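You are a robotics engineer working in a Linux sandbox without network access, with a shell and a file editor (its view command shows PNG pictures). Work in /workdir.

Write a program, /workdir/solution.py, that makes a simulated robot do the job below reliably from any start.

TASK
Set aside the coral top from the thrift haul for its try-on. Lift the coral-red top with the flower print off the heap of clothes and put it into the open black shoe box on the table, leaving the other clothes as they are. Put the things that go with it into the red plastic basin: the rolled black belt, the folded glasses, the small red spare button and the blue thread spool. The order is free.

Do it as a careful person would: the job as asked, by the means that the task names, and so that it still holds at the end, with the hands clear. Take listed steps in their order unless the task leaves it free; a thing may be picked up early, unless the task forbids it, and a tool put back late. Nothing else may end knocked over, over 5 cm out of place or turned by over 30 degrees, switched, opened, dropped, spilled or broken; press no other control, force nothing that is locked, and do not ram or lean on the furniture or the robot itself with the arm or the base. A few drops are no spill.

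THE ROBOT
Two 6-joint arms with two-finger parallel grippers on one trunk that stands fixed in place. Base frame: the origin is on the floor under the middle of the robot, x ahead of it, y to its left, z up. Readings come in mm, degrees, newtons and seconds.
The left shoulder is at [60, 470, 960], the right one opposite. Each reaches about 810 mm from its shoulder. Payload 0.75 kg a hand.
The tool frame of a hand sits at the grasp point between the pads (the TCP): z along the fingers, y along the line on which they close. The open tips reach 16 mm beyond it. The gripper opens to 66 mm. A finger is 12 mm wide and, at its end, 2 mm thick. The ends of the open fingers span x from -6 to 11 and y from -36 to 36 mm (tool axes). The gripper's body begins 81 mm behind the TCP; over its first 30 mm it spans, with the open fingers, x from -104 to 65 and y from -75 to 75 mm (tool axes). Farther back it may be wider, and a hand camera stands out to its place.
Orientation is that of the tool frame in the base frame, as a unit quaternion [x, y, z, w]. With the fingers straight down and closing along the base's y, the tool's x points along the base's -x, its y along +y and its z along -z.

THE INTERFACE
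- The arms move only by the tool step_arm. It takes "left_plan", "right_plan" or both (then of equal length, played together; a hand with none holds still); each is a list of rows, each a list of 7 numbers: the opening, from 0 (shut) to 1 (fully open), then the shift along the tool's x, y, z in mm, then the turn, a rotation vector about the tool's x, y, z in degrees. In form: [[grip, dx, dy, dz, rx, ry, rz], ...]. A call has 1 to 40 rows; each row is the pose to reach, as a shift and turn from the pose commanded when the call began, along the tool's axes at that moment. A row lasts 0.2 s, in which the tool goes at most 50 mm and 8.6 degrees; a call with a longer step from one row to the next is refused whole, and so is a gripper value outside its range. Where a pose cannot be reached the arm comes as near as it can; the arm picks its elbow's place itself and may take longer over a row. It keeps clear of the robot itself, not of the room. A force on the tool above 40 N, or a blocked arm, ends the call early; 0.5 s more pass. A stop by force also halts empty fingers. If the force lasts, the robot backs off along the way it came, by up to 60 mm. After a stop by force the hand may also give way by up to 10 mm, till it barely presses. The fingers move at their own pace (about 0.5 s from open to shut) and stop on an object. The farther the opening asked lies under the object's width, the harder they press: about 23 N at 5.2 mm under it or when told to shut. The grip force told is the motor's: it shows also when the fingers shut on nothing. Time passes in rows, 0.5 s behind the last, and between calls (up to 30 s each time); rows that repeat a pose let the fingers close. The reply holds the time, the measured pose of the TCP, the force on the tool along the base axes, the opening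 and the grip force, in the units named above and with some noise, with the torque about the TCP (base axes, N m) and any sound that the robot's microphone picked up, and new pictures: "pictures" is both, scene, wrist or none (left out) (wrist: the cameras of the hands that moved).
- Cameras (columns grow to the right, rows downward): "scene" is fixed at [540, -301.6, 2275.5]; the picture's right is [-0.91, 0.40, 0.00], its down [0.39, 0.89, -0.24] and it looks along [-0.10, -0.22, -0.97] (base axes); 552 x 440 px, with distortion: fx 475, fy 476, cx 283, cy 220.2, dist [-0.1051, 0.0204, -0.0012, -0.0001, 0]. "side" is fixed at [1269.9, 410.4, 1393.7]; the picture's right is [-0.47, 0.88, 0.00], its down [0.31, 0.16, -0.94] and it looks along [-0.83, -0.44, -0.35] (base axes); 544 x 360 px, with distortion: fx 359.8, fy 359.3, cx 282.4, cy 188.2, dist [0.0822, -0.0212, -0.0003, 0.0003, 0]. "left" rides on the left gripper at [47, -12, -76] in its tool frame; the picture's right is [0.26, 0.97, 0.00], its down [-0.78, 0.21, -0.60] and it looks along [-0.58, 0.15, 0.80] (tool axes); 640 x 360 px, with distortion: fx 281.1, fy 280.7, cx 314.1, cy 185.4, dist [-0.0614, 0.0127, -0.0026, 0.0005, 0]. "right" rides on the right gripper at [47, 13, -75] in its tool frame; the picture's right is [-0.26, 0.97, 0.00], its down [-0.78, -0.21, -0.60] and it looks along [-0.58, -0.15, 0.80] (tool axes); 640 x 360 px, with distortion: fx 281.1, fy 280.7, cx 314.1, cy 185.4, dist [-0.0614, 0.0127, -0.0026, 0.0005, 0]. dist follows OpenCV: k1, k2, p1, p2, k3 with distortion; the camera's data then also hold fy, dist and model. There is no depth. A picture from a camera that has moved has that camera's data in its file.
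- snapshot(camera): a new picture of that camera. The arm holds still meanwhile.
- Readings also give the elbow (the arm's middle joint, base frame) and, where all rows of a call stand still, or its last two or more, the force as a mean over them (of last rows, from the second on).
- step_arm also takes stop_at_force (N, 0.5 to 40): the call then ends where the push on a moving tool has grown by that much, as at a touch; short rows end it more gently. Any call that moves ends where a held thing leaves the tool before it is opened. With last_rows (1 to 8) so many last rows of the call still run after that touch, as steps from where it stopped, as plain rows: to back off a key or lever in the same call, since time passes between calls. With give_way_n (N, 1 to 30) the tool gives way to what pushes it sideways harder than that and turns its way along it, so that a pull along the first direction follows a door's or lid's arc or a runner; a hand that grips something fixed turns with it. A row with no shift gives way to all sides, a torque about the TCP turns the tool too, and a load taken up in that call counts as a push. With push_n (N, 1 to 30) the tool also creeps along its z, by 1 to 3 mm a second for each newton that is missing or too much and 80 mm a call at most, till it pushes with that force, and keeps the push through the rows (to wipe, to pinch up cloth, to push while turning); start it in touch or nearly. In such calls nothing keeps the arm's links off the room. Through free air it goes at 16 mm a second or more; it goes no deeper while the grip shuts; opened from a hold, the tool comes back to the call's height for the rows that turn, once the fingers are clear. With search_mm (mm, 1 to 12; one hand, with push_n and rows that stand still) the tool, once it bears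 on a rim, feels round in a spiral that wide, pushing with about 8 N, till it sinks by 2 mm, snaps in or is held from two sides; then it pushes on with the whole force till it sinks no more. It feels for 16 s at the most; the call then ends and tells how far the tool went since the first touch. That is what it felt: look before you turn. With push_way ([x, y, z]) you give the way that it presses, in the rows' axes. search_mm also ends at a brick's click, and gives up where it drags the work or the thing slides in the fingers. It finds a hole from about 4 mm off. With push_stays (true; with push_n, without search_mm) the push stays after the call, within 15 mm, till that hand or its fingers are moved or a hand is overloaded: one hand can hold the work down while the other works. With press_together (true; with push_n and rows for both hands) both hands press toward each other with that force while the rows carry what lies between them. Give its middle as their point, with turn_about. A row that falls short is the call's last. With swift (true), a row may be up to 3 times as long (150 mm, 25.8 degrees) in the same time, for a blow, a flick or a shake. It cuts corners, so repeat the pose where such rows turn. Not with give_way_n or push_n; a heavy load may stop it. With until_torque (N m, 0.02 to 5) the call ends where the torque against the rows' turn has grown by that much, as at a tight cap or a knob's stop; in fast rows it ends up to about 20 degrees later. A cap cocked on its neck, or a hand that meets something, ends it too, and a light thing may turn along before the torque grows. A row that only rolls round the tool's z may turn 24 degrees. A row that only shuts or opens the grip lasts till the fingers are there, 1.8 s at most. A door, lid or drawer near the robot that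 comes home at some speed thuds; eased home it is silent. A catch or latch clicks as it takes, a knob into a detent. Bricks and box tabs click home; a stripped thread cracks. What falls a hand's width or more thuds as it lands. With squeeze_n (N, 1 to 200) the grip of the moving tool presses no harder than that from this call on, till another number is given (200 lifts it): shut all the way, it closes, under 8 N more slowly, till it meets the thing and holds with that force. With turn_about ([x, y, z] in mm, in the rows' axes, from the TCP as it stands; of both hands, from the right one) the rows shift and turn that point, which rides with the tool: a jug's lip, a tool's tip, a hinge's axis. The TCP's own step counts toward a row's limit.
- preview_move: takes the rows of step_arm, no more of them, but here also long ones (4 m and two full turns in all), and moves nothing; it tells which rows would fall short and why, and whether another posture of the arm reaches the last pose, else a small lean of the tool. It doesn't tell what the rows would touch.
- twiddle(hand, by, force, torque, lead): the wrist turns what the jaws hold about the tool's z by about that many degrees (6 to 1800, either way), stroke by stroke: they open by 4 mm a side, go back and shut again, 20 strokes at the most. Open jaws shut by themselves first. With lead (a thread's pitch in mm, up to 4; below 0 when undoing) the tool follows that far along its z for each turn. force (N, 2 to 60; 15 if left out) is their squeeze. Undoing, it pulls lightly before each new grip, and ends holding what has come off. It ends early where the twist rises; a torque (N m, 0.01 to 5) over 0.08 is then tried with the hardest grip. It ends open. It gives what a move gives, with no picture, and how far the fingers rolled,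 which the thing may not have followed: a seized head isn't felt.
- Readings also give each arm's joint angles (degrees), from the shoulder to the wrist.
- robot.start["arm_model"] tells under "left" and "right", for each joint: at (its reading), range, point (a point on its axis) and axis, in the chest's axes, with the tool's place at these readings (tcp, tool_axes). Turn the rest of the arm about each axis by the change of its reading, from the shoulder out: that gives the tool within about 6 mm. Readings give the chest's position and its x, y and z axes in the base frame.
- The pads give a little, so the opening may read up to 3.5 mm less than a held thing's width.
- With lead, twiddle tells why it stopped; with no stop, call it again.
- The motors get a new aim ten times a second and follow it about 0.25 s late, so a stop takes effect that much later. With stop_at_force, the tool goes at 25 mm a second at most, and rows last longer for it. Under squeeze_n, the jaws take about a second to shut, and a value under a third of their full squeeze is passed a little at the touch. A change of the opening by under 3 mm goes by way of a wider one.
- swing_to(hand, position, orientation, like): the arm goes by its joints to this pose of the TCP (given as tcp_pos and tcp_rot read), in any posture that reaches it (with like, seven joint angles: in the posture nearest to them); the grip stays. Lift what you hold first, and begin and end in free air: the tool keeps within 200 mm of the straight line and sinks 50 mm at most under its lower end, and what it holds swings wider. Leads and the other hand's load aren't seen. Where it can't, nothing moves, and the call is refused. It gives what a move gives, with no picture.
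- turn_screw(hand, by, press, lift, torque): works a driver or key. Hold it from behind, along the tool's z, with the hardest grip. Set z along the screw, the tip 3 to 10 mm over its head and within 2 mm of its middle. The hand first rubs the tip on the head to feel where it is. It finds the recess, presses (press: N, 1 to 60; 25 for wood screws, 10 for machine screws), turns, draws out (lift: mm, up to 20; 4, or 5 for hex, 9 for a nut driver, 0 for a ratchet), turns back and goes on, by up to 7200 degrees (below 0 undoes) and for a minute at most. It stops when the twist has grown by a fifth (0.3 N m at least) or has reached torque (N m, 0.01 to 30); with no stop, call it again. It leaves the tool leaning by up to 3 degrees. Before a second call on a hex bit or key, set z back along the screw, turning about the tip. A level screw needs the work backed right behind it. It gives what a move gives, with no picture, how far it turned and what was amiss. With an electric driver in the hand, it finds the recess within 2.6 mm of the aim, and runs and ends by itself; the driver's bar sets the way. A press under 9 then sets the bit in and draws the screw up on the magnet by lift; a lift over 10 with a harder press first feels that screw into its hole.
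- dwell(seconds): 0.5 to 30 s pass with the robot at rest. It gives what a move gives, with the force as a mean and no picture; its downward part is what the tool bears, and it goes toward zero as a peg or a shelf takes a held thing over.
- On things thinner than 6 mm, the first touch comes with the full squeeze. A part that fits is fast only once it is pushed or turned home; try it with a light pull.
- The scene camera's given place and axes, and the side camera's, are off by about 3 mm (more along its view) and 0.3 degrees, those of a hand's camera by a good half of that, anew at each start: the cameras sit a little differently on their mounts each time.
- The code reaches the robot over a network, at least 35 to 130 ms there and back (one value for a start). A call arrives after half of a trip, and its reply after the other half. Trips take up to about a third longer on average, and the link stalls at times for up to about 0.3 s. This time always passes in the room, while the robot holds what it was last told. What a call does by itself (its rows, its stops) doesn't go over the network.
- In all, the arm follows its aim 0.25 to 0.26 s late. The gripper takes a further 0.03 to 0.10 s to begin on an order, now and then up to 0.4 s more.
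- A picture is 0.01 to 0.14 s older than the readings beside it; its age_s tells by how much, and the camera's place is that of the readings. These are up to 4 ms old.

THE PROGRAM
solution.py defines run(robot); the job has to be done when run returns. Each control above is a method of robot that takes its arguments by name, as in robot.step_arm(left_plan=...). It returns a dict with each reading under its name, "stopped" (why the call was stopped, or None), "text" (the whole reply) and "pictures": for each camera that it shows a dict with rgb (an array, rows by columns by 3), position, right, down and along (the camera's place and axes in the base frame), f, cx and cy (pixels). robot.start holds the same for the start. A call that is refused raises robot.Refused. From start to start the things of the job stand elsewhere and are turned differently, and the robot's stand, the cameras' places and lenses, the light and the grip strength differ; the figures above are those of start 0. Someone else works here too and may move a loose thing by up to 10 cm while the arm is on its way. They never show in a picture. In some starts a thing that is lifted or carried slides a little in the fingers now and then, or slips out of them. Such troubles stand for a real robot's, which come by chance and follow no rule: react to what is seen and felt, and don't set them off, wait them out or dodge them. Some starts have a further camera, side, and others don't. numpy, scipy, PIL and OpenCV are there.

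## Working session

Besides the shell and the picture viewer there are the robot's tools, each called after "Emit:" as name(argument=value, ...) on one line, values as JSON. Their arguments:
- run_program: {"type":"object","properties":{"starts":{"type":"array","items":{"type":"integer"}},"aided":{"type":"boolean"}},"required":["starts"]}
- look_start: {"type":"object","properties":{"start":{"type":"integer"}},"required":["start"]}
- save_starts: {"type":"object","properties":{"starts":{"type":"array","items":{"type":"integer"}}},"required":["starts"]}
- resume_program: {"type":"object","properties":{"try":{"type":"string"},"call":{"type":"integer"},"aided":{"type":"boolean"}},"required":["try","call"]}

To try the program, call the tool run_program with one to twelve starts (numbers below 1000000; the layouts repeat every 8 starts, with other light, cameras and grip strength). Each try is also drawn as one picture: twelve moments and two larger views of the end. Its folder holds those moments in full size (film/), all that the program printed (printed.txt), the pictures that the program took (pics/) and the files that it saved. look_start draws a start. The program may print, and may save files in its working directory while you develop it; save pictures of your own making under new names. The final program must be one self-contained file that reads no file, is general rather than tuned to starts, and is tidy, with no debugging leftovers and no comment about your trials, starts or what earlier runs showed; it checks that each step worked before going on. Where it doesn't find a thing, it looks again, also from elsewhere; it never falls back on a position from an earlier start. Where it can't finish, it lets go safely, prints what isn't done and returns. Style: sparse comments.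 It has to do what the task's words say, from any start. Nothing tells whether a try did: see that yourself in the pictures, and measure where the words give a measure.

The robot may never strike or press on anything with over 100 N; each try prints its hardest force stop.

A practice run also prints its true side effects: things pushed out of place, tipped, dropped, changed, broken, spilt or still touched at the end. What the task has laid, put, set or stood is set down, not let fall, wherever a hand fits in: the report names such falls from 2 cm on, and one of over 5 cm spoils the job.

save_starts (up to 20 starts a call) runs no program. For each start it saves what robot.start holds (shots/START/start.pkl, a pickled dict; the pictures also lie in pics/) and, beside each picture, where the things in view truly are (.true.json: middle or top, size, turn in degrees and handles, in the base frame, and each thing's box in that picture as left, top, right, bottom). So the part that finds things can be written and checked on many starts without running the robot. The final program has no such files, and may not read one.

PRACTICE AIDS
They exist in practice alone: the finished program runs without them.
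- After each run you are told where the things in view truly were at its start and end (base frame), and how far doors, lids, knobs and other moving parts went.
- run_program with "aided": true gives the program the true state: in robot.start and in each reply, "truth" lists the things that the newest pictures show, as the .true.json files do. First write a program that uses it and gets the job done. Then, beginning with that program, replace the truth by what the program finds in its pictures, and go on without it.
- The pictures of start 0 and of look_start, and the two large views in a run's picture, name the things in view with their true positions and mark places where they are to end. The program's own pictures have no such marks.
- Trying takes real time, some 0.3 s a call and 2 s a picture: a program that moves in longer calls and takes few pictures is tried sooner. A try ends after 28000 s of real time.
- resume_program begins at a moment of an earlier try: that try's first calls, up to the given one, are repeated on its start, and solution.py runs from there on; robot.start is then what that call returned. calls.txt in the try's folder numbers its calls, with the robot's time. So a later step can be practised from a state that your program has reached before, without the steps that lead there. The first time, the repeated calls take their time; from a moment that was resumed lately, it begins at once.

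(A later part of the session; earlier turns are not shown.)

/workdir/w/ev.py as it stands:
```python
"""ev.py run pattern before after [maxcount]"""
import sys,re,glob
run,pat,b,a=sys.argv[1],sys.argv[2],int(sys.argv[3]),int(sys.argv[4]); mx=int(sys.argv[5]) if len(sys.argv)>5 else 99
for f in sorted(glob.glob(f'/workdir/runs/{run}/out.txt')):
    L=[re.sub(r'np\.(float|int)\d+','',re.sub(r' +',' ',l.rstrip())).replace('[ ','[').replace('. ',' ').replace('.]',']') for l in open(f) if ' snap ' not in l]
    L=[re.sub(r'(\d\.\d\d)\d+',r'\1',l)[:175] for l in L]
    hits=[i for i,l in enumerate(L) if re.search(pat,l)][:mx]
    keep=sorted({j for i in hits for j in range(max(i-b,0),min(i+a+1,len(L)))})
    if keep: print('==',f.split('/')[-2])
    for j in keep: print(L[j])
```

```bash
cd /workdir && python3 w/ev.py '026_start205' 'belt: stopped' 22 30 1 | cut -c1-220
```

```text
== 026_start205
 PEEK left button:[612, -741, 766] y-98.0 t0 z[764.0, 768.0] basin:[573, -743, 798] y-135.0 t0 z[760.0, 836.0]
 #62 n16 t118 p=593,-394,911 miss=2.1,-1.8,6.3 lag=1,0,-20 F=26,3,-2 g=66.0/0
 #63 n6 t119 p=616,-428,909 miss=1.8,1.7,4.5 lag=1,3,-0 F=-27,-2,-3 g=66.0/0
box still [0.3 2 0 ] 0.38 1.63
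basin still [0.3 -0.3 0 ] 0.52 1.21
inspect belt [678.8 -401.3 760 ] 0 flat 0.73 1.76
plan belt pick 2.46 [8.7 609.4 795.4 6.9 -13.3 27.3] total 4.15 release [-10.4 -19.4 5 ] [-28.5 600.8 800.4 -11.5 -9.7 -49.8]
 #65 n11 t123 p=665,-377,848 miss=2.1,0.2,4.3 lag=2,-0,3 F=4,1,4 g=52.1/0
check [-0.8 0.4 0 ] 0.73 0.68
 #66 n3 t125 p=661,-378,837 miss=-1.0,-0.5,-0.8 lag=1,-1,2 F=6,0,4 g=52.1/0
 #67 n3 t126 p=662,-378,826 miss=-0.5,-0.5,-0.1 lag=0,-1,2 F=-5,-1,5 g=52.1/0
 #68 n3 t127 p=663,-376,818 miss=0.4,1.4,1.8 lag=1,0,3 F=4,1,5 g=52.1/0
 #69 n3 t128 p=662,-376,805 miss=-0.6,0.8,-1.5 lag=0,1,2 F=-5,-2,5 g=52.1/0
 #70 n3 t129 p=663,-375,796 miss=0.6,2.1,1.0 lag=1,3,3 F=1,1,5 g=52.1/0
at grip [0.6 2.1 1 ]
 PEEK before grip belt:[670, -415, 779] y-133.0 t1 z[759.0, 798.0]
 #72 n1 t130 p=663,-376,797 miss= lag=1,2,3 F=4,-1,6 g=33.6/33
 PEEK gripped belt:[666, -412, 779] y-135.0 t1 z[759.0, 798.0]
 #74 n6 t132 p=663,-376,835 miss=-0.7,0.3,-6.4 lag=-6,1,-35 F=7,1,-11 g=33.6/33
 PEEK lifted belt:[665, -411, 817] y-135.0 t1 z[797.0, 838.0]
plan belt pick 2.46 [8.4 612.9 796.4 7 -13.3 27.6] total 4.15 release [-10.4 -19.4 5 ] [-28.9 597.5 801.4 -11.4 -9.8 -49.4]
 #76 n29 t135 p=664,-508,941 miss=80.5,250.5,44.9 lag=81,253,42 F=-23,2,-6 g=2.4/0 STOP stopped in row 14 (right hand): the held thing left the tool; the commanded pose is now
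belt: stopped in row 14 (right hand): the held thing left the tool; the commanded pose is now the measured one
 #77 n1 t136 p=664,-505,941 miss= lag=0,3,0 F=-10,1,-2 g=29.5/0
 #78 n4 t138 p=664,-505,966 miss=-0.0,0.2,5.7 lag=-0,3,1 F=-26,1,-8 g=29.5/0
 #79 n0 t138 p=657,-505,955 miss= lag= F=27,-1,3 g=29.5/0
 #80 n3 t140 p=656,-505,964 miss=-1.2,-0.0,-0.9 lag=-2,-0,-8 F=-31,1,-7 g=29.5/0
 #81 n7 t142 p=580,-483,899 miss=-0.4,-0.5,-5.5 lag=-1,1,-26 F=26,-1,-1 g=65.5/0
 #82 n9 t144 p=612,-524,904 miss=-0.7,1.2,-1.5 lag=-2,2,-7 F=-27,3,-2 g=65.5/0
box still [0.7 2.9 0 ] 0.35 1.18
basin still [-0.1 1 0 ] 0.54 0.98
inspect belt [648 -600.6 760 ] 0 flat 0.06 1.19
 #84 n17 t148 p=350,-624,1028 miss=-1.1,1.8,-2.1 lag=2,1,-9 F=13,-7,4 g=65.5/0
 #85 n4 t150 p=349,-627,1028 miss=-1.8,-0.7,-2.1 lag=-0,1,-11 F=9,-4,0 g=65.5/0
 #86 n6 t152 p=380,-546,1028 miss=-0.9,-0.3,-1.8 lag=-1,-1,-13 F=5,-2,-3 g=65.5/0
 #87 n6 t153 p=389,-461,1029 miss=-0.6,-1.2,-1.3 lag=-2,-2,-14 F=5,-1,-5 g=65.5/0
 #88 n6 t155 p=377,-376,1032 miss=1.0,-0.8,2.1 lag=-0,-2,-12 F=0,-2,-8 g=65.5/0
spot belt None
 #89 n7 t159 p=465,-217,1005 miss=-3.1,0.1,-5.4 lag=-3,-2,-6 F=-16,-11,-6 g=65.5/0
 #90 n4 t160 p=468,-217,1008 miss=0.0,0.9,-1.5 lag=-3,0,-7 F=-15,-10,-6 g=65.5/0
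 #91 n7 t162 p=520,-331,1009 miss=0.3,0.8,-1.4 lag=-3,1,-8 F=-0,0,-0 g=65.5/0
 #92 n7 t164 p=540,-456,1009 miss=0.2,-0.3,-1.4 lag=-2,0,-10 F=-9,1,-4 g=65.5/0
 #93 n7 t166 p=528,-579,1009 miss=1.0,0.9,-1.2 lag=-1,2,-11 F=-6,3,-2 g=65.5/0
 #94 n7 t168 p=484,-699,1009 miss=0.7,-1.4,-0.8 lag=0,-0,-12 F=8,-4,2 g=65.5/0
 #95 n7 t170 p=410,-799,1009 miss=0.4,-0.5,-1.4 lag=1,0,-13 F=6,-6,0 g=65.5/0
spot belt (array([454 , -291.7, 760 ]), (45.0), 'rolling', (0.57), (0.69))
 #96 n22 t176 p=365,-310,903 miss=-2.6,-0.9,-1.9 lag=-1,-1,1 F=1,-0,7 g=65.5/0
 #97 n9 t178 p=436,-321,902 miss=-3.1,-0.1,-2.7 lag=-5,-0,-3 F=-13,-4,-1 g=65.5/0
box still [-0 0.5 0 ] 0.38 2.0
basin still [-0 -0.3 0 ] 0.58 1.0
inspect belt [481.9 -225.6 760 ] 0 flat 0.23 1.39
 #99 n17 t183 p=350,-624,1027 miss=-1.1,1.9,-3.2 lag=1,1,-10 F=14,-5,4 g=65.5/0
 #100 n4 t184 p=350,-625,1029 miss=-1.0,1.0,-0.6 lag=0,2,-10 F=-1,1,-7 g=65.5/0
```

```bash
cd /workdir && python3 w/ev.py '026_start215' 'glasses: stopped' 16 62 1 | cut -c1-220
```

```text
== 026_start215
box still [0.6 2.7 0 ] 0.36 1.59
basin still [-0.2 -2.7 0 ] 0.61 1.78
inspect glasses [462.9 -530.7 760 ] 136.5 flat 0.59 1.93
 #126 n17 t202 p=472,-523,842 miss=0.4,1.9,0.4 lag=2,2,3 F=2,0,6 g=65.6/0
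check [-1.4 -0.4 0 ] 0.65 0.79
 #127 n3 t203 p=472,-523,832 miss=0.9,2.5,-0.1 lag=2,5,3 F=2,1,6 g=65.6/0
 #128 n3 t204 p=471,-526,822 miss=-0.2,-0.9,0.4 lag=2,4,3 F=3,2,6 g=65.6/0
 #129 n3 t205 p=471,-526,812 miss=-0.1,-0.8,0.4 lag=2,3,4 F=2,1,6 g=65.6/0
 #130 n3 t207 p=471,-526,801 miss=-0.3,-0.3,-0.4 lag=1,3,3 F=-1,0,6 g=65.6/0
 #131 n3 t208 p=472,-525,792 miss=0.8,0.1,0.4 lag=2,3,4 F=3,1,5 g=65.6/0
at grip [0.8 0.1 0.4]
 PEEK before grip glasses:[460, -530, 781] y136.0 t0 z[760.0, 801.0]
 #133 n1 t210 p=471,-527,791 miss= lag=2,1,3 F=-2,-0,10 g=48.6/9
 PEEK gripped glasses:[464, -526, 781] y136.0 t0 z[760.0, 801.0]
shift [41.9 16.5 0 ]
 #135 n12 t212 p=479,-523,799 miss=-34.2,-14.1,3.5 lag=-36,-14,2 F=17,0,3 g=31.7/1 STOP stopped in row 6 (right hand): the held thing left the tool; the commanded pose is now 
glasses: stopped in row 6 (right hand): the held thing left the tool; the commanded pose is now the measured one
 #136 n1 t213 p=476,-523,796 miss= lag=-2,1,-3 F=10,0,-2 g=45.3/0
 #137 n12 t216 p=475,-522,929 miss=-1.3,0.2,3.4 lag=-4,0,-13 F=2,0,-8 g=45.3/0
 #138 n0 t216 p=468,-523,929 miss= lag= F=16,-1,-2 g=45.3/0
 #139 n2 t217 p=465,-522,936 miss=-2.6,0.6,-3.1 lag=-3,-1,-20 F=2,-2,-8 g=45.3/0
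 #140 n13 t221 p=379,-498,911 miss=-1.9,-0.3,-2.8 lag=-0,0,0 F=0,1,6 g=66.0/0
 #141 n11 t224 p=432,-546,910 miss=-2.4,0.2,-4.5 lag=-1,1,-1 F=-3,2,4 g=66.0/0
box still [0.7 2.5 0 ] 0.36 1.60
basin still [-0 -2.8 0 ] 0.59 1.75
inspect glasses [468.9 -524.6 760 ] 136.5 flat 0.57 1.98
plan glasses pick 33.89 [-7.8 414.8 785 20.8 40.3 146.7] total 79.88 release [-1.9 -3.8 45.6] [-28.4 583.6 830.6 44.1 -10.3 70.9]
 #143 n34 t231 p=470,-527,836 miss=-1.5,-0.7,-5.5 lag=-0,0,-3 F=4,-2,4 g=66.0/0
check [-3.1 4 0 ] 0.33 0.62
 #144 n3 t232 p=471,-526,825 miss=-0.6,-0.5,-0.9 lag=-2,-0,-3 F=-5,1,5 g=66.0/0
 #145 n3 t234 p=471,-526,814 miss=0.1,0.3,-0.8 lag=-2,0,-3 F=-3,0,4 g=66.0/0
 #146 n3 t235 p=470,-525,803 miss=-1.0,0.6,-1.7 lag=-4,1,-4 F=-15,4,5 g=66.0/0
 #147 n3 t236 p=472,-525,793 miss=0.5,0.4,-1.2 lag=-4,2,-4 F=-17,4,6 g=66.0/0
 #148 n3 t237 p=472,-527,785 miss=0.3,-0.9,-0.2 lag=-4,1,-4 F=-19,4,4 g=66.0/0
at grip [0.3 -0.9 -0.2]
 PEEK before grip glasses:[521, -575, 781] y135.0 t0 z[760.0, 801.0]
 #150 n1 t240 p=472,-527,784 miss= lag=-3,0,-5 F=-2,1,6 g=44.7/10
 PEEK gripped glasses:[521, -575, 781] y136.0 t0 z[760.0, 801.0]
 #152 n6 t242 p=468,-526,822 miss=-4.0,1.1,-7.2 lag=-7,1,-23 F=11,-3,-9 g=44.7/10
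 PEEK lifted glasses:[517, -574, 818] y136.0 t1 z[796.0, 839.0]
plan glasses pick 33.89 [-7.8 415.6 784.7 20.7 40.3 146.8] total 79.89 release [-1.9 -3.8 45.6] [-28.5 583.4 830.3 44.1 -10.2 71 ]
 #154 n31 t248 p=571,-747,878 miss=-1.7,1.0,-6.4 lag=-1,2,-7 F=-6,6,3 g=44.4/9
box still [2.1 2 0 ] 0.45 1.32
basin still [0.2 -4 0 ] 0.50 0.82
 #157 n3 t250 p=571,-748,856 miss=-1.5,0.8,0.6 lag=-2,2,-3 F=-15,15,6 g=44.4/10
 #158 n3 t251 p=573,-751,855 miss=0.3,-2.8,7.1 lag=-1,-0,4 F=-15,13,11 g=44.2/10
 #159 n2 t252 p=571,-751,843 miss=-1.4,-2.3,-5.3 lag=-2,-2,-0 F=-2,0,8 g=44.2/10
 #160 n3 t254 p=573,-751,843 miss=0.1,-2.7,6.2 lag=-1,-6,9 F=-2,-3,16 g=44.2/9
release [0.1 -2.7 12.8] 12.76 [574.7 -745.8 805.6]
 PEEK down glasses:[513, -798, 843] y39.0 t3 z[819.0, 868.0] basin:[562, -754, 816] y-134.0 t18 z[750.0, 882.0]
 #162 n1 t255 p=573,-751,843 miss= lag=-0,-5,9 F=2,-7,14 g=62.3/0
 #163 n10 t257 p=574,-747,909 miss=0.5,3.6,-9.5 lag=-3,2,-34 F=1,-1,-8 g=62.3/0
 PEEK left glasses:[523, -786, 850] y53.0 t26 z[800.0, 899.0] basin:[574, -742, 798] y-134.0 t0 z[760.0, 836.0]
 #165 n20 t262 p=391,-654,1027 miss=-2.3,-0.5,-2.9 lag=2,-2,-13 F=14,-9,3 g=66.0/0
 #166 n4 t263 p=391,-652,1028 miss=-1.9,1.3,-2.3 lag=0,-0,-16 F=1,-0,-9 g=66.0/0
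 #167 n7 t265 p=428,-561,1030 miss=-1.4,-0.3,-0.2 lag=-3,-1,-4 F=-13,1,-3 g=66.0/0
 #168 n6 t267 p=440,-464,1031 miss=-0.1,-1.5,0.8 lag=-3,-3,-3 F=-13,-1,-4 g=66.0/0
 #169 n6 t269 p=425,-364,1029 miss=0.1,-0.0,-0.8 lag=-3,-2,-4 F=-5,-3,1 g=66.0/0
spot button None
spot belt None
spot spool None
spot glasses None
 #171 n26 t276 p=124,-871,1064 miss=0.3,1.6,-6.4 lag=2,-1,-14 F=2,-9,-0 g=66.0/0
 #172 n9 t279 p=3,-873,1068 miss=-0.6,0.2,-2.1 lag=-0,-0,-17 F=0,-3,-4 g=66.0/0
 #173 n8 t281 p=62,-917,1067 miss=-1.4,0.1,-2.8 lag=-1,3,-6 F=-1,14,-7 g=66.0/0
top [65.1 -1067.5 860 ] 874.0 0.88 [69.1 -1069.5 862 ]
grip on top [4.5 -1018.7 830 ] [-95.8 551.6 830 0 -0 -30.7] [0.8 -0.6 0 ]
 #174 n9 t284 p=5,-1018,939 miss=0.8,1.2,-5.7 lag=2,2,-8 F=3,24,-5 g=66.0/0
edge shift 1.38
 #175 n6 t285 p=5,-1018,889 miss=-0.8,1.3,-2.7 lag=1,1,-3 F=0,-3,6 g=66.0/0
 #176 n7 t287 p=6,-1021,840 miss=0.4,-1.5,10.0 lag=1,-2,11 F=0,-2,16 g=65.6/0 SLOW 94
plunged 1.17 9.99
 #177 n1 t289 p=1,-1021,837 miss= lag=-3,-1,8 F=-1,-3,14 g=14.3/27 SLOW 137
 #178 n16 t293 p=150,-964,1184 miss=-0.7,-0.4,-5.8 lag=-1,-10,-27 F=0,-2,-8 g=10.3/28 SLOW 205
 PEEK lifted top:[120, -994, 1070] yNone tNone zNone
box still [1.2 4.5 0 ] 0.42 2.0
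 #181 n15 t297 p=332,-711,1186 miss=-0.8,-0.5,-3.7 lag=5,-6,-13 F=9,-10,5 g=9.9/27 SLOW 32
 PEEK over top:[321, -719, 1062] yNone tNone zNone box:[334, -712, 820] y-136.0 t1 z[760.0, 880.0]
 #183 n21 t302 p=327,-704,835 miss=0.1,1.7,0.6 lag=1,-1,4 F=3,-1,12 g=9.9/26 SLOW 74
```

```bash
cd /workdir && cat src/b_see.py
```

```text
# ---------------------------------------------------------------- seeing

class View:
    """A picture, the place of its camera and the pixels that the robot leaves free."""

    def __init__(self, pic):
        self.rgb = pic['rgb'].astype(np.float32)
        self.eye = np.array(pic['position'], float)
        self.axes = np.array([pic['right'], pic['down'], pic['along']], float)
        self.lens = np.array([[pic['f'], 0, pic['cx']], [0, pic.get('fy', pic['f']), pic['cy']], [0, 0, 1]])
        self.dist = np.array(pic.get('dist', np.zeros(5)), float)
        self.free = np.ones(self.rgb.shape[:2], np.uint8)
        self.tone = None

    def pixels(self, points):
        d = (points - self.eye) @ self.axes.T
        x, y = (d[..., i] / np.maximum(d[..., 2], 1e-3) for i in (0, 1))
        r2 = x * x + y * y
        k1, k2, p1, p2, k3 = self.dist
        k = 1 + r2 * (k1 + r2 * (k2 + r2 * k3))
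        u = self.lens[0, 0] * (x * k + 2 * p1 * x * y + p2 * (r2 + 2 * x * x)) + self.lens[0, 2]
        v = self.lens[1, 1] * (y * k + 2 * p2 * x * y + p1 * (r2 + 2 * y * y)) + self.lens[1, 2]
        return np.where((r2 < 4)[..., None], np.stack([u, v], -1), np.nan)

    def hide(self, points, margin):
        uv = self.pixels(points)
        uv = uv[~np.isnan(uv[:, 0])]
        if len(uv) > 2:
            hull = cv2.convexHull(uv.round().astype(np.int32))
            cv2.fillConvexPoly(self.free, hull, 0)
            cv2.polylines(self.free, [hull], True, 0, 2 * margin + 1)

    def without(self, hulls, margin):
        view = copy(self)
        view.free = self.free.copy()
        for points in hulls:
            view.hide(points, margin)
        return view

    def table_tone(self):
        colours = self.rgb[self.free > 0][::5]
        return np.median(colours[colours.min(1) >= np.median(colours.min(1))], 0)

    def plan(self, centre, n, step):
        """The picture laid on the level plane through centre: log colour against the table's, and where it is seen."""
        offsets = np.arange(-n, n + 1) * step
        points = centre + np.stack([*np.meshgrid(offsets, offsets), np.zeros((2 * n + 1,) * 2)], -1)
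        uv = np.nan_to_num(self.pixels(points), nan=-9).astype(np.float32)
        rgb = cv2.remap(self.rgb, uv, None, cv2.INTER_LINEAR, borderMode=cv2.BORDER_REPLICATE)
        seen = cv2.remap(self.free, uv, None, cv2.INTER_NEAREST) * (apart(points, self.eye) < 3 * (self.eye[2] - centre[2]))
        return np.log((rgb + 4) / (self.tone + 4)).astype(np.float32), seen.astype(np.float32)


def disc(radius):
    size = 2 * max(1, round(radius)) + 1
    return cv2.getStructuringElement(cv2.MORPH_ELLIPSE, (size, size))


def ramp(value, low, high):
    return np.clip((value - low) / (high - low), 0, 1)


def redness(c):
    return c[..., 0] - c[..., 1] - np.maximum(c[..., 1] - c[..., 2], 0)


def red(c, step):
    return ramp(redness(c), 0.25, 0.65)


def coral(c, step):
    return ramp(redness(c), 0.45, 0.85) * ramp(c[..., 0], -1.0, -0.6)


def fleece(c, step):
    """Coral, with the pale sheen into which it runs out at a fold."""
    grown, sheen = coral(c, step) > 0.5, (redness(c) > 0.14) & (c[..., 0] > -0.3)
    for _ in range(round(40 / step)):
        grown |= sheen & (cv2.dilate(grown.astype(np.uint8), disc(1)) > 0)
    return grown


def blue(c, step):
    return ramp(c[..., 2] - c[..., 1], 0.25, 0.5) * ramp(c[..., 2], -1.6, -1.1)


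def black(c, step):
    return ramp(-c[..., 0], 0.6, 1.1) * ramp(c[..., 2] - c[..., 0], -0.45, -0.1)


def cardboard(c, step):
    return ramp(c[..., 1] - c[..., 2], 0.08, 0.25) * ramp(c[..., 1] - c[..., 2], 1.1, 0.8) * ramp(redness(c), 0.3, 0.1)


def fruit(c, step):
    return cv2.morphologyEx(ramp(c.max(-1) - c.min(-1), 0.6, 1.0) * ramp(c.max(-1), -0.9, -0.6), cv2.MORPH_OPEN, disc(9 / step))


def wire(c, step):
    shade = np.ascontiguousarray(c[..., 2])
    return ramp(cv2.morphologyEx(shade, cv2.MORPH_BLACKHAT, disc(5 / step)), 0.15, 0.6) * ramp(c[..., 0] - c[..., 2], 0.05, 0.3)


def edge(c, step):
    return ramp(cv2.morphologyEx(c.mean(-1), cv2.MORPH_GRADIENT, disc(3 / step)), 0.1, 0.5)


@dataclass
class Shape:
    """How a thing looks in one way of lying: convex parts with or without its colour, or wires."""
    pose: str
    colour: object
    level: float
    reach: float
    parts: tuple = ()
    wires: tuple = ()
    period: float = 0
    band: float = 6
    rim: tuple = ()
    hull: tuple = ()

    def kernel(self, eye, place, yaw, step):
        n = int(self.reach / step)
        centre, spin = at_height(place, TABLE), turn('z', yaw)

        def cast(points):
            p = centre + points @ spin.T
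            flat = eye + (p - eye) * ((eye[2] - TABLE - self.level) / (eye[2] - p[:, 2]))[:, None]
            return np.round(16 * ((flat - centre)[:, :2] / step + n)).astype(np.int32)

        body = np.zeros((2 * n + 1,) * 2, np.uint8)
        for points, value in sorted(self.parts, key=lambda part: -length(centre + spin @ part[0].mean(0) - eye)):
            cv2.fillConvexPoly(body, cv2.convexHull(cast(points)), value, shift=4)
        for points in self.wires:
            cv2.polylines(body, [cast(points)], False, 1, max(1, round(3 / step)), shift=4)
        inside = (body - cv2.erode(body, disc(self.band / step))).astype(np.float32)
        outside = (cv2.dilate(body, disc(self.band / step)) - body).astype(np.float32)
        least = 60 / step ** 2
        return cv2.GaussianBlur(inside / max(inside.sum(), least) - outside / max(outside.sum(), least), (0, 0), 0.7)


@dataclass
class Thing:
    shape: Shape
    place: np.ndarray
    yaw: float = 0.0
    score: float = 0.0
    seen: float = 0.0
    tail: tuple = ()

    def points(self, local):
        return self.place + np.asarray(local, float) @ turn('z', self.yaw).T

    def body(self):
        """Points on the thing, in its own axes."""
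        lines = [np.linspace(a, b, int(length(b - a) / 6) + 2)[1:] for w in self.shape.wires + self.tail for a, b in zip(w, w[1:])]
        return np.vstack([points for points, _ in self.shape.parts] + [line - 2 * UP for line in lines] + list(self.shape.hull))


def on_its_side(points, middle, radius):
    return (points - middle * UP) @ turn('y', 90.0).T + radius * UP


def glasses_wires():
    a = np.linspace(0, 2 * np.pi, 25)
    u, b = (np.sign(f) * np.abs(f) ** 0.7 for f in (np.cos(a), np.sin(a)))
    rims = [np.c_[side + 25.2 * u, -15.5 + 6 * b, 20.4 + 17.7 * b] for side in (-32.8, 32.8)]
    rest = ([[-8, -13, 29], [8, -13, 29]],
            [[-57, -12, 30], [-64.6, -8.4, 31], [-62, -1.9, 29], [25.6, 11.2, 24], [50, 9, 10]],
            [[57, -12, 30], [65.7, -8, 31], [64.4, 5.6, 25], [-34.6, 18.2, 19], [-52.6, 14, 6]])
    return rims + [np.array(w, float) for w in rest]


def glasses_shape(pose, roll):
    wires = [w @ turn('x', roll).T for w in glasses_wires()]
    every = np.vstack(wires)
    middle = (every.min(0) + every.max(0)) / 2
    wires = tuple(w - at_height(middle, every[:, 2].min() - 2) for w in wires)
    corners = tuple(np.array([x, y, 0]) * np.ptp(every, axis=0) / 2 for x in (-1, 1) for y in (-1, 1))
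    return Shape(pose, wire, 22, 105, wires=wires, period=360, band=4, hull=corners)


SPOOL_PARTS = ((drum(14, 0, 4), 0), (drum(12.5, 4, 39), 1), (drum(14, 39, 43), 0))
BOX_CORNERS = np.array([[1, 1, 0], [-1, 1, 0], [-1, -1, 0], [1, -1, 0]]) * [BOX_LENGTH / 2, BOX_WIDTH / 2, 0]
BUCKLE = np.array([[39.8, -13.5, 2], [73, 0, 2], [73, 0, 36], [39.8, -13.5, 36]])
SHAPES = {
    'basin': [Shape('flat', red, 70, 170, ((np.vstack([ring(BASIN_RIM, 76, 48), ring(BASIN_FLOOR + 2, 0, 48)]), 1),), band=8)],
    'box': [Shape('flat', cardboard, 120, 210, ((BOX_CORNERS + 120 * UP, 1),), period=180, band=8,
                  rim=(Shape('flat', edge, 120, 210, wires=(BOX_CORNERS[[0, 1, 2, 3, 0]] + 120 * UP,), band=18),))],
    'button': [Shape('flat', red, 3, 30, ((drum(9.8, 0, 4), 1),)),
               Shape('rolling', red, 11, 40, ((on_its_side(drum(9.8, 0, 4), 2, 11), 1),), period=180)],
    'spool': [Shape('flat', blue, 22, 55, SPOOL_PARTS),
              Shape('rolling', blue, 14, 55, tuple((on_its_side(p, 21.5, 14), v) for p, v in SPOOL_PARTS), period=180)],
    'belt': [Shape('flat', black, 25, 95, ((drum(BELT_OUTER, 0, BELT_HEIGHT), 1),), band=8),
             Shape('rolling', black, 40, 110, ((on_its_side(drum(BELT_OUTER, 0, BELT_HEIGHT), 19, BELT_OUTER), 1),), period=180, band=8)],
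    'glasses': [glasses_shape('flat', 0), glasses_shape('turned', 180), glasses_shape('face', 108), glasses_shape('back', -75)],
    'buckle': [Shape(pose, wire, 20, 110, wires=(BUCKLE * [1, s, 1],), period=360, band=4) for pose, s in (('flat', 1), ('turned', -1))],
}


def summit(row, i):
    if not 0 < i < len(row) - 1:
        return i
    return i + 0.5 * (row[i - 1] - row[i + 1]) / min(row[i - 1] - 2 * row[i] + row[i + 1], -1e-9)


def slide(views, shape, near, span, yaws, step):
    """Slides a shape over the views; the score is its colour inside its outline less that outside."""
    m, n = int(span / step), int(shape.reach / step)
    layers = []
    for view in views:
        colours, seen = view.plan(at_height(near, TABLE + shape.level), m + n, step)
        for look in (shape, *shape.rim) if seen.any() else ():
            colour = (look.colour(colours, step) * seen).astype(np.float32)
            layers.append((view.eye, look, colour if look.wires else colour - seen / 2, colour, seen))
    best, top = Thing(shape, at_height(near, TABLE)), -np.inf
    for yaw in yaws if layers else ():
        kernels = [look.kernel(eye, near, yaw, step) for eye, look, *_ in layers]
        fit = sum(cv2.matchTemplate(layer[2], k, cv2.TM_CCORR) for layer, k in zip(layers, kernels))
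        row, col = np.unravel_index(fit.argmax(), fit.shape)
        if fit[row, col] > top:
            top, window = fit[row, col], np.s_[row:row + 2 * n + 1, col:col + 2 * n + 1]
            score = min(top, sum((layer[3][window] * k).sum() for layer, k in zip(layers, kernels)))
            seen = sum((layer[4][window] * abs(k)).sum() / abs(k).sum().clip(1e-6) for layer, k in zip(layers, kernels))
            shift = step * np.array([summit(fit[row], col) - m, summit(fit[:, col], row) - m, 0])
            best = Thing(shape, at_height(near, TABLE) + shift, yaw, score / max(seen, 0.5), seen)
    return best


def locate(views, name, near, span, step=1.0):
    """The best fit of a thing within span of a place; its usual way of lying wins a close call."""
    fits = []
    for shape in SHAPES[name]:
        fit = slide(views, shape, near, span, np.arange(0, shape.period or 1, 7.5), 2 * step)
        if span > 30:
            fit = slide(views, shape, fit.place, 16 * step, fit.yaw + np.arange(-10, 11, 5) if shape.period else [0], 2 * step)
        fit = slide(views, shape, fit.place, 5 * step, fit.yaw + np.arange(-6, 7, 1.5) if shape.period else [0], step)
        fits.append(fit)
        if fit.score > GOOD[name][1]:
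            break
    return max(fits, key=lambda fit: fit.score + 0.05 * (fit.shape.pose == 'flat'))


# Scores from which a fit counts, and from which no other way of lying need be tried; area of the colour in mm^2.
GOOD = {'basin': (0.3, 0), 'box': (0.2, 0), 'button': (0.35, 0.55), 'spool': (0.3, 0.6), 'belt': (0.45, 0.7),
        'glasses': (0.25, 0.5), 'buckle': (0.1, 1)}
AREA = {'basin': (9000, 45000), 'box': (15000, 110000), 'button': (70, 900), 'spool': (60, 2200), 'belt': (2200, 11000), 'glasses': (700, 9000)}


def blobs(views, colour, centre, span, step, join):
    """Patches on the level plane through centre that have a colour in all views of them, each as the places of its cells."""
    n = int(span / step)
    least = np.min([np.where(seen > 0, colour(colours, step), 2) for colours, seen in (view.plan(centre, n, step) for view in views)], 0)
    mask = cv2.morphologyEx(((least > 0.5) & (least < 2)).astype(np.uint8), cv2.MORPH_CLOSE, disc(join / step))
    count, labels, stats, _ = cv2.connectedComponentsWithStats(mask)
    found = []
    for i in range(1, count):
        x, y, w, h, area = stats[i]
        if area * step ** 2 >= 50:
            rows, cols = np.nonzero(labels[y:y + h, x:x + w] == i)
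            found.append(centre + step * np.c_[cols + x - n, rows + y - n, 0 * rows])
    return found


def search(views, name, centre, span, allowed=lambda place: True, step=1.0):
    """The best fit of a thing among all patches of its colour and size, or None."""
    shape, tried, fits = SHAPES[name][0], [], []
    for view in views:
        for cells in blobs([view], shape.colour, at_height(centre, TABLE + shape.level), span, 2 * step, 8 if shape.wires else 3):
            place = cells.mean(0)
            if AREA[name][0] < len(cells) * 4 * step ** 2 < AREA[name][1] and allowed(place) and all(apart(place, p) > 0.25 * shape.reach for p in tried):
                tried.append(place)
                fits.append(locate(views, name, place, 0.6 * shape.reach, step))
    fits = [fit for fit in fits if fit.score > GOOD[name][0] and allowed(fit.place)]
    return max(fits, key=lambda fit: fit.score * min(fit.seen, 2) ** 0.5, default=None)


def find_top(views, centre, span, step=3.0, least=6000):
    """The outline of the largest coral patch on the level plane through centre, anticlockwise, or None."""
    cells = max(blobs(views, fleece, centre, span, step, 24), key=len, default=[])
    if len(cells) * step ** 2 > least:
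        return cells[cv2.convexHull(cells[:, :2].astype(np.float32), returnPoints=False)[:, 0]]


def coral_at(box, view):
    """The cells of coral that a view shows within the box's rim, and those beyond it; in the box's axes."""
    patches = blobs([view], coral, at_height(box.place, BOX_RIM_Z), 330, 3.0, 30)
    cells = (np.vstack([np.zeros((0, 3))] + [cells for cells in patches if len(cells) > 90]) - box.place) @ turn('z', box.yaw)
    beyond = (abs(cells) - BOX_CORNERS[0])[:, :2].max(1)
    return cells[beyond < 0], cells[beyond > 10]


def print_height(views, place, span):
    """The height at which the views agree best on the print round a place, and how well."""
    heights, scores = np.arange(TABLE + 10, TABLE + 170, 4.0), []
    for z in heights:
        plans = [view.plan(at_height(place, z), int(span / 2), 2.0) for view in views]
        plans = [(c[..., 1] - cv2.GaussianBlur(c[..., 1], (0, 0), 5), seen > 0) for c, seen in plans]
        pairs = [(a[a_seen & b_seen], b[a_seen & b_seen]) for (a, a_seen), (b, b_seen) in combinations(plans, 2)]
        a, b = np.hstack(pairs)
        scores.append(a @ b / (length(a) * length(b) + 10))
    return heights[np.argmax(scores)], max(scores)


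def find_fruit(view, basin, heap):
    """The cells of the brightly coloured pile that stands near the basin and higher than it, or None."""
    patches = blobs([view], fruit, at_height(basin, TABLE + 140), 480, 3.0, 24)
    patches = [cells for cells in patches if len(cells) * 9 > 2000 and (heap is None or apart(cells.mean(0), heap) > 300)]
    return np.vstack(patches) if patches else None


def with_buckle(views, belt):
    if belt.shape.pose != 'flat':
        return belt
    fits = [slide(views, shape, belt.place, 3, np.arange(0, 360, 3), 1.0) for shape in SHAPES['buckle']]
    best = max(fits, key=lambda fit: fit.score * fit.seen * (1.3 if fit.shape.pose == 'flat' else 1))
    return replace(belt, yaw=best.yaw, tail=best.shape.wires)
```

```bash
cd /workdir && cat src/a_geo.py && cat w/replay.py
```

```text
"""Puts the belt, button, spool and glasses into the basin, then the coral top into the shoe box."""
from contextlib import suppress
from copy import copy
from dataclasses import dataclass, replace
from itertools import combinations, product

import cv2
import numpy as np
from scipy.optimize import least_squares
from scipy.spatial.transform import Rotation as Rot

TABLE = 760.0
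UP = np.array([0.0, 0.0, 1.0])
FULL_GAP, TIP = 66.0, 16.0
BASIN_RIM, BASIN_FLOOR, BASIN_RIM_Z, BASIN_FLOOR_Z = 91.5, 70.0, TABLE + 76, TABLE + 5
BOX_LENGTH, BOX_WIDTH, BOX_RIM_Z, BOX_FLOOR_Z = 311.0, 191.0, TABLE + 120, TABLE + 9
BELT_OUTER, BELT_HOLE, BELT_HEIGHT = 40.5, 15.0, 38.0
TOP_BITE, TOP_DEPTH, TOP_LAYERS = 27.5, 32.0, 6.5


class Trouble(Exception):
    pass


# ---------------------------------------------------------------- geometry

def heading(angle):
    a = np.radians(angle)
    return np.stack([np.cos(a), np.sin(a), 0 * a], -1)


def bearing(v):
    return np.degrees(np.arctan2(v[..., 1], v[..., 0]))


def wrap(angle):
    return (angle + 180) % 360 - 180


def length(v):
    return np.linalg.norm(v, axis=-1)


def apart(a, b):
    return length(np.asarray(a)[..., :2] - np.asarray(b)[..., :2])


def at_height(p, z):
    return np.array([p[0], p[1], z], float)


def middle_of(points):
    return (points.min(0) + points.max(0)) / 2


def along_outline(outline, step):
    """Evenly spaced points round a closed outline."""
    loop = np.vstack([outline, outline[:1]])
    run = np.r_[0, np.cumsum(length(np.diff(loop, axis=0)))]
    return np.stack([np.interp(np.arange(0, run[-1], step), run, column) for column in loop.T], -1)


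def turn(axis, angle):
    return Rot.from_rotvec(np.multiply.outer(angle, np.eye(3)['xyz'.index(axis)]), degrees=True).as_matrix()


def hand_frame(yaw, lean=0.0, side=0.0):
    """Fingers down, closing across yaw, leaning toward yaw and to its left."""
    return turn('z', yaw) @ turn('y', -lean) @ turn('x', side) @ np.diag([-1.0, 1.0, -1.0])


def ring(radius, z, n=28):
    return radius * heading(np.arange(n) * 360 / n) + z * UP


def drum(radius, low, high):
    return np.vstack([ring(radius, low), ring(radius, high)])


def finger_points(gap, sign, steps):
    tip = np.array([[-3.5, 0, TIP], [8.5, 0, TIP], [-3.5, 2.5, TIP], [8.5, 2.5, TIP]])
    knee = np.array([[-19, 0, -43], [23.6, 3, -43], [-19, 29, -43], [23.6, 29, -43]])
    root = np.array([[-22, 0, -74], [24, 3, -74], [-22, 30, -74], [24, 30, -74]])
    points = np.vstack([*np.linspace(tip, knee, steps), *np.linspace(knee, root, steps // 2 + 1)[1:]])
    return (points + [0, gap / 2, 0]) * [1, sign, 1]


def slab(x0, x1, y0, y1, z):
    return np.array([[x, y, z] for x in np.linspace(x0, x1, int((x1 - x0) / 16) + 2) for y in np.linspace(y0, y1, int((y1 - y0) / 16) + 2)])


HAND_BODY = np.vstack([slab(-25, 25, -75, 75, -81), slab(-112, -40, -25, 25, -90), slab(-112, -112, -25, 25, -140),
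                       slab(25, 65, -35, 35, -72), slab(65, 65, -35, 35, -120), ring(45, -200, 12)])


def hand_points(gap):
    """Points on the outside of the hand, in tool axes."""
    return np.vstack([finger_points(gap, 1, 9), finger_points(gap, -1, 9), HAND_BODY])


def carried(p, R, points):
    return p[..., None, :] + points @ np.swapaxes(R, -1, -2)

"""Helpers: rebuild arm and views from a run's log."""
import pickle,sys,numpy as np,importlib.util
src=''.join(open(f'/workdir/src/{f}').read() for f in ('a_geo.py','b_see.py','c_arm.py','d_plan.py','e_job.py'))
def dbg(*a): pass
def peek(*a): pass
exec(src)
np.set_printoptions(suppress=True,precision=1,linewidth=200)
class Fake:
    def __init__(s,start): s.start=start
def load_run(name):
    log=pickle.load(open(f'/workdir/runs/{name}/log.pkl','rb')); cal=pickle.load(open(f'/workdir/runs/{name}/cal.pkl','rb'))
    side=[k for k in cal if cal[k][1] is not None][0]
    arm=Arm(Fake(log[0][2]),side); arm.error,arm.tone,arm.mount=(*cal[side],np.zeros(3))[:3]; arm.error=arm.error[:5]
    return log,arm
def true_of(reply,word):
    return next((t for t in reply.get('truth',[]) if word in t['name']),None)
def wrist_calls(log,arm):
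    return [i for i,(n,k,r) in enumerate(log) if n=='step_arm' and k.get('pictures') in('wrist','both')]
```

```bash
cd /workdir && cat src/c_arm.py
```

```text
# ---------------------------------------------------------------- the arm

def divided(poses, distance, angle):
    """The steps from the first pose through the others, none longer than distance or angle."""
    steps = []
    for (p0, R0), (p1, R1) in zip(poses, poses[1:]):
        spin = Rot.from_matrix(R0.T @ R1).as_rotvec(degrees=True)
        n = int(max(length(p1 - p0) / distance, length(spin) / angle)) + 1
        steps += [(p0 + (p1 - p0) * k / n, R0 @ Rot.from_rotvec(spin * k / n, degrees=True).as_matrix()) for k in range(1, n + 1)]
    return steps


class Arm:
    """One arm. Its methods take true poses; the readings are corrected by what calibrate() found."""

    def __init__(self, robot, side):
        self.robot, self.side, self.reply = robot, side, robot.start
        model = robot.start['arm_model'][side]
        joints = np.array([*np.array(model['point'])[[1, 3, 5]], model['tcp']], float)
        self.shoulder = joints[0] + robot.start['chest position']
        self.upper, self.fore, self.hand = length(np.diff(joints, axis=0))
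        self.span = self.upper + self.fore + self.hand + TIP
        self.error, self.mount = np.zeros(5), np.zeros(3)
        self.datum = self.joints(*self.from_polar([0, 480, TABLE + 60, 0, 0, 0]))
        self.aim = self.reading()
        self.aim_known = True
        self.opening = FULL_GAP
        self.tone = None

    def reading(self, reply=None):
        reply = reply or self.reply
        return np.array(reply[self.side + '_tcp_pos'], float), Rot.from_quat(reply[self.side + '_tcp_rot']).as_matrix()

    @property
    def gap(self):
        return self.reply[self.side + '_finger_gap']

    @property
    def upward_force(self):
        return self.reply[self.side + '_wrist_force'][2]

    def joints(self, p, R):
        """The six joint angles for poses; shoulder, elbow and wrist bend downward."""
        d = p - self.hand * R[..., 2] - self.shoulder
        far = length(d)
        elbow = np.arccos(np.clip((far ** 2 - self.upper ** 2 - self.fore ** 2) / (2 * self.upper * self.fore), -1, 1))
        dip = -np.arcsin(d[..., 2] / far) - np.arctan2(self.fore * np.sin(elbow), self.upper + self.fore * np.cos(elbow))
        W = turn('y', -np.degrees(dip + elbow)) @ turn('z', -bearing(d)) @ R @ turn('y', -90.0)
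        wrist = np.arctan2(W[..., 1, 0], -W[..., 2, 0]), np.arccos(np.clip(W[..., 0, 0], -1, 1)), np.arctan2(W[..., 0, 1], W[..., 0, 2])
        return np.degrees(np.stack([np.arctan2(d[..., 1], d[..., 0]), dip, elbow, *wrist], -1))

    def frame(self, q):
        upper = turn('z', q[..., 0]) @ turn('y', q[..., 1])
        fore = upper @ turn('y', q[..., 2])
        R = fore @ turn('x', q[..., 3]) @ turn('y', q[..., 4]) @ turn('x', q[..., 5]) @ turn('y', 90.0)
        return self.shoulder + self.upper * upper[..., 0] + self.fore * fore[..., 0] + self.hand * R[..., 2], R

    def base_shift(self, error):
        return self.frame(self.datum)[0] - self.frame(self.datum + np.r_[0, error])[0]

    def as_true(self, p, R, error=None):
        error = self.error if error is None else error
        p, R = self.frame(self.joints(p, R) + np.r_[0, error])
        return p + self.base_shift(error), R

    def joints_for(self, p, R):
        """What the joints read when the hand truly is at a pose."""
        return self.joints(p - self.base_shift(self.error), R) - np.r_[0, self.error]

    def pose(self):
        return self.as_true(*self.reading())

    def slack(self, p, R):
        """How many degrees poses lie inside the arm's limits."""
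        q = self.joints_for(p, R)[..., 1:]
        return np.minimum(q - [-105, 20, -80, 16, -160], [-11, 143, 80, 120, 160] - q).min(-1)

    def view(self, reply=None, load=None):
        reply = reply or self.reply
        view, (p, R) = View(reply['pictures'][self.side]), self.reading(reply)
        view.eye, gap = view.eye + R @ self.mount, reply[self.side + '_finger_gap']
        roots = np.mgrid[-30:25:12j, gap / 2:gap / 2 + 50:12j, -74:-45:4j].reshape(3, -1).T
        for sign in (1, -1):
            view.hide(p + finger_points(gap, sign, 40) @ R.T, 7)
            view.hide(p + roots * [1, sign, 1] @ R.T, 7)
        if load is not None:
            view.hide(p + load @ R.T, 12)
        true_p, true_R = self.as_true(p, R)
        view.eye, view.axes, view.tone = true_p + (view.eye - p) @ R @ true_R.T, view.axes @ R @ true_R.T, self.tone
        return view

    def look(self, load=None):
        self.reply = {**self.reply, 'pictures': self.robot.snapshot(camera=self.side)['pictures']}
        return self.view(load=load)

    def hide_from(self, view):
        p, R = self.reading()
        joints = self.shoulder, np.array(self.reply[self.side + '_elbow']), p - self.hand * R[:, 2]
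        ball = np.vstack([ring(55, 0, 8), 55 * UP, -55 * UP])
        for a, b in zip(joints, joints[1:]):
            view.hide(np.vstack([a + ball, b + ball]), 2)
        view.hide(p + hand_points(FULL_GAP) @ R.T, 3)

    def play(self, aims, **options):
        """Leads the commanded pose through aims."""
        steps = divided([self.aim, *aims], 49, 8.5)
        for first in range(0, len(steps), 40):
            chunk, (p0, R0) = steps[first:first + 40], self.aim
            rows = [[float(x) for x in (self.opening / FULL_GAP, *R0.T @ (p - p0), *Rot.from_matrix(R0.T @ R).as_rotvec(degrees=True))] for p, R in chunk]
            self.reply = self.robot.step_arm(**{self.side + '_plan': rows}, **options)
            self.aim = chunk[-1]
            self.aim_known &= 'out of reach' not in self.reply['text']
            if self.reply['stopped']:
                self.aim, self.aim_known = self.reading(), False
                raise Trouble(self.reply['stopped'])

    def lead(self, poses, pace=15.0, **options):
        """Takes the hand through poses. The command runs ahead of each joint by what friction will hold it back."""
        last = self.joints(*self.reading())
        lag, aims = wrap(last - self.joints(*self.aim)), []
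        for p, R in divided([self.pose(), *poses], pace, 7.5):
            q, reach = self.joints_for(p, R), apart(p - 0.7 * self.hand * R[:, 2], self.shoulder)
            step = wrap(q - last)
            rising, falling = np.array([[-0.1, reach / 400 - 1.3, -0.5, 0, 0, -0.2], [0.1, reach / 150 - 0.9, 0.3, 0.4, 0.45, 0.2]])
            gain = np.where(step > 0, rising, falling) - lag
            reverses = (lag - (rising + falling) / 2) * step > 0
            change = np.where(reverses, gain * 0.85 * (abs(step) > 0.15), gain * np.minimum(abs(step) / 15, 1))
            lag = lag + change
            aims += [self.frame(last - lag)] * int(abs(change).max() > 0.8) + [self.frame(q - lag)]
            last = q
        self.play(aims + aims[-1:] * (3 if 'pictures' in options else 1), **options)

    def grip(self, opening, **options):
        """Sets the fingers; a jolt that stops them on the way is followed by a second try."""
        self.opening = float(np.clip(opening, 1.3, FULL_GAP))
        try:
            self.play([self.aim], **options)
        except Trouble:
            self.play([self.aim], **options)

    def polar(self, p, R):
        """A pose as bearing, radius and height about the shoulder, then tilt and spin as seen along that bearing."""
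        d = p - self.shoulder
        local = turn('z', -bearing(d)) @ R
        axis = np.cross(-UP, local[:, 2])
        tilt = axis / max(length(axis), 1e-9) * np.degrees(np.arccos(np.clip(-local[2, 2], -1, 1)))
        flat = Rot.from_rotvec(-tilt, degrees=True).apply(-local[:, 0])
        return np.array([bearing(d), np.hypot(d[0], d[1]), p[2], tilt[0], tilt[1], bearing(flat)])

    def from_polar(self, q):
        R = turn('z', q[0]) @ Rot.from_rotvec([q[3], q[4], 0], degrees=True).as_matrix() @ hand_frame(q[5])
        return at_height(self.shoulder + q[1] * heading(q[0]), q[2]), R

    def within_reach(self, q):
        """The pose for polar coordinates, drawn in toward the shoulder if the arm is too short for it."""
        p, R = self.from_polar(q)
        while self.joints_for(p, R)[2] < 16 and apart(p, self.shoulder) > 200:
            p = p - heading(q[0])
        return p, R

    def leaning(self, q):
        """Polar coordinates with the hand leaned outward as far as the arm needs to get there."""
        options = q - np.outer(np.arange(0, 61, 3), np.eye(6)[4])
        return max(options, key=lambda option: min(self.slack(*self.from_polar(option)), 14))

    def leg(self, a, b, pace=42.0):
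        d = abs(b - a)
        n = int(np.ceil(1.05 * max(np.hypot(np.radians(d[0]) * max(a[1], b[1]), np.hypot(d[1], d[2])) / pace, (d[0] + length(d[3:])) / 7.5)))
        return [self.within_reach(q) for q in np.linspace(a, b, n + 1)[1:]]

    def travel(self, stations, pace=42.0, **options):
        """Goes round the shoulder through polar stations, with a short halt at each."""
        poses = []
        for a, b in zip([self.polar(*self.pose()), *stations], stations):
            leg = self.leg(np.array(a, float), np.array(b, float), pace)
            poses += leg + leg[-1:]
        self.lead(poses[:-1] or [self.pose()], pace, **options)

    def rise(self, height, pace=15.0, **options):
        self.travel([self.polar(*self.pose()) + [0, 0, height, 0, 0, 0]], pace, **options)

    def regain_aim(self):
        """Rises into free air, where a swing sets the commanded pose anew."""
        self.rise(np.clip(TABLE + 200 - self.pose()[0][2], 5, 130))
        p, R = self.within_reach(self.polar(*self.reading()) + [0, -8, 15, 0, 0, 0])
        self.reply = self.robot.swing_to(hand=self.side, position=p.tolist(), orientation=Rot.from_matrix(R).as_quat().tolist(),
                                         like=list(self.reply[self.side + '_joint angles']))
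        self.aim_known = not self.reply['stopped']
        self.aim = (p, R) if self.aim_known else self.reading()

    def find_mount(self, replies):
        """Finds how far the camera sits from its given place, by the outline of the open fingertips in its pictures."""
        view, (p, R) = View(replies[0]['pictures'][self.side]), self.reading(replies[0])
        shade = np.percentile([reply['pictures'][self.side]['rgb'].mean(-1) for reply in replies], 70, axis=0)
        shade = cv2.GaussianBlur(np.log(shade + 4).astype(np.float32), (0, 0), 0.8)
        outline = np.vstack([np.linspace(a, b, 10)[1:-1] for a, b in zip(TIP_OUTLINE, TIP_OUTLINE[1:])]) + [0, FULL_GAP / 2, 0]
        outward, mount = np.repeat([[1, 0.6, 0], [0, 0, 1], [-1, 0, 0]], 8, 0), np.zeros(3)
        for step, width in ((1, 1.2), (0.15, 0.5)):
            mounts = mount + step * np.array(list(product(range(-7, 8), repeat=3))) * [1, 1, 2] @ view.axes @ R
            contrast = 0
            for finger, sign in product((1, -1), repeat=2):
                uv = view.pixels(p + ((outline + sign * width * outward) * [1, finger, 1] - mounts[:, None]) @ R.T)
                contrast = contrast + sign * cv2.remap(shade, uv.astype(np.float32), None, cv2.INTER_LINEAR).mean(1) / 2
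            mount = mounts[contrast.argmax()]
        self.mount = mount * (contrast.max() > 0.2)

    def calibrate(self, replies):
        """Finds the joints' offsets at which the table's grain agrees between pictures. Returns how many points agree."""
        self.find_mount(replies)
        self.tone = np.median([self.view(reply).table_tone() for reply in replies], 0)
        p, R = (np.array(part) for part in zip(*map(self.reading, replies)))
        raw = [View(reply['pictures'][self.side]) for reply in replies]
        mounts, sights = np.einsum('nj,njk->nk', [v.eye for v in raw] - p, R) + self.mount, [v.axes for v in raw] @ R
        centre = at_height((p - 80 * R[..., 0]).mean(0), TABLE)

        def misfit(error, first, second, rays, others):
            true_p, true_R = self.as_true(p, R, error)
            eyes, axes = true_p + np.einsum('njk,nk->nj', true_R, mounts), sights @ np.swapaxes(true_R, 1, 2)
            d = np.einsum('nj,njk->nk', rays, axes[first])
            q = np.einsum('njk,nk->nj', axes[second], eyes[first] + d * (TABLE - eyes[first, 2:]) / d[:, 2:] - eyes[second])
            return np.r_[raw[0].lens[0, 0] * (q[:, :2] / q[:, 2:] - others[:, :2] / others[:, 2:]).ravel(), np.tile(error * PRIOR, 100)]

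        for span in (20, 10, 4):
            views = [self.view(reply) for reply in replies]
            grains = [grain(view, centre) for view in views]
            ties = [(i, j, views[i].axes @ (centre + here - views[i].eye), views[j].axes @ (centre + there - views[j].eye))
                    for i, j in np.ndindex(len(views), len(views)) if i != j for here, there in tie_points(grains[i], grains[j], span)]
            if len(ties) < 20:
                return 0
            ties = [np.array(column) for column in zip(*ties)]
            self.error = least_squares(misfit, self.error, loss='soft_l1', f_scale=span / 12, args=ties).x
        return int((abs(misfit(self.error, *ties)[:2 * len(ties[0])]) < 0.6).sum()) // 2


TIP_OUTLINE = np.array([[11.3, 7.2, 2], [8.5, 0, TIP], [-1.5, 0, TIP], [-4.2, 0, 2]])
PRIOR = np.array([0.6, 0.6, 0.02, 0.02, 0.02])
GRAIN_STEP, GRAIN_CELLS = 1.5, 260


def grain(view, centre):
    """The fine pattern of the bare table, and where it is seen."""
    colours, seen = view.plan(centre, GRAIN_CELLS, GRAIN_STEP)
    smooth = cv2.GaussianBlur(colours, (0, 0), 1)
    bare = (smooth.max(-1) - smooth.min(-1) < 0.25) & (smooth.mean(-1) > -0.6) & (smooth.mean(-1) < 0.3)
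    bare = cv2.erode(bare * seen, disc(3))
    shade = smooth.mean(-1)
    return (shade - cv2.GaussianBlur(shade * bare, (0, 0), 5) / (cv2.GaussianBlur(bare, (0, 0), 5) + 1e-4)) * bare, bare


def tie_points(first, second, span, half=16):
    (a, a_seen), (b, b_seen) = first, second
    cells = range(half + span, len(a) - half - span, 22)
    for i in cells:
        for j in cells:
            patch = np.s_[i - half:i + half, j - half:j + half]
            if a_seen[i, j] and b_seen[i, j] and a_seen[patch].mean() > 0.85 and b_seen[patch].mean() > 0.7:
                fit = cv2.matchTemplate(b[i - half - span:i + half + span, j - half - span:j + half + span], a[patch], cv2.TM_CCOEFF_NORMED)
                row, col = np.unravel_index(fit.argmax(), fit.shape)
                if fit[row, col] > 0.6 and 0 < row < 2 * span and 0 < col < 2 * span:
                    here = np.array([j - GRAIN_CELLS, i - GRAIN_CELLS, 0])
                    yield GRAIN_STEP * here, GRAIN_STEP * (here + [summit(fit[row], col) - span, summit(fit[:, col], row) - span, 0])
```

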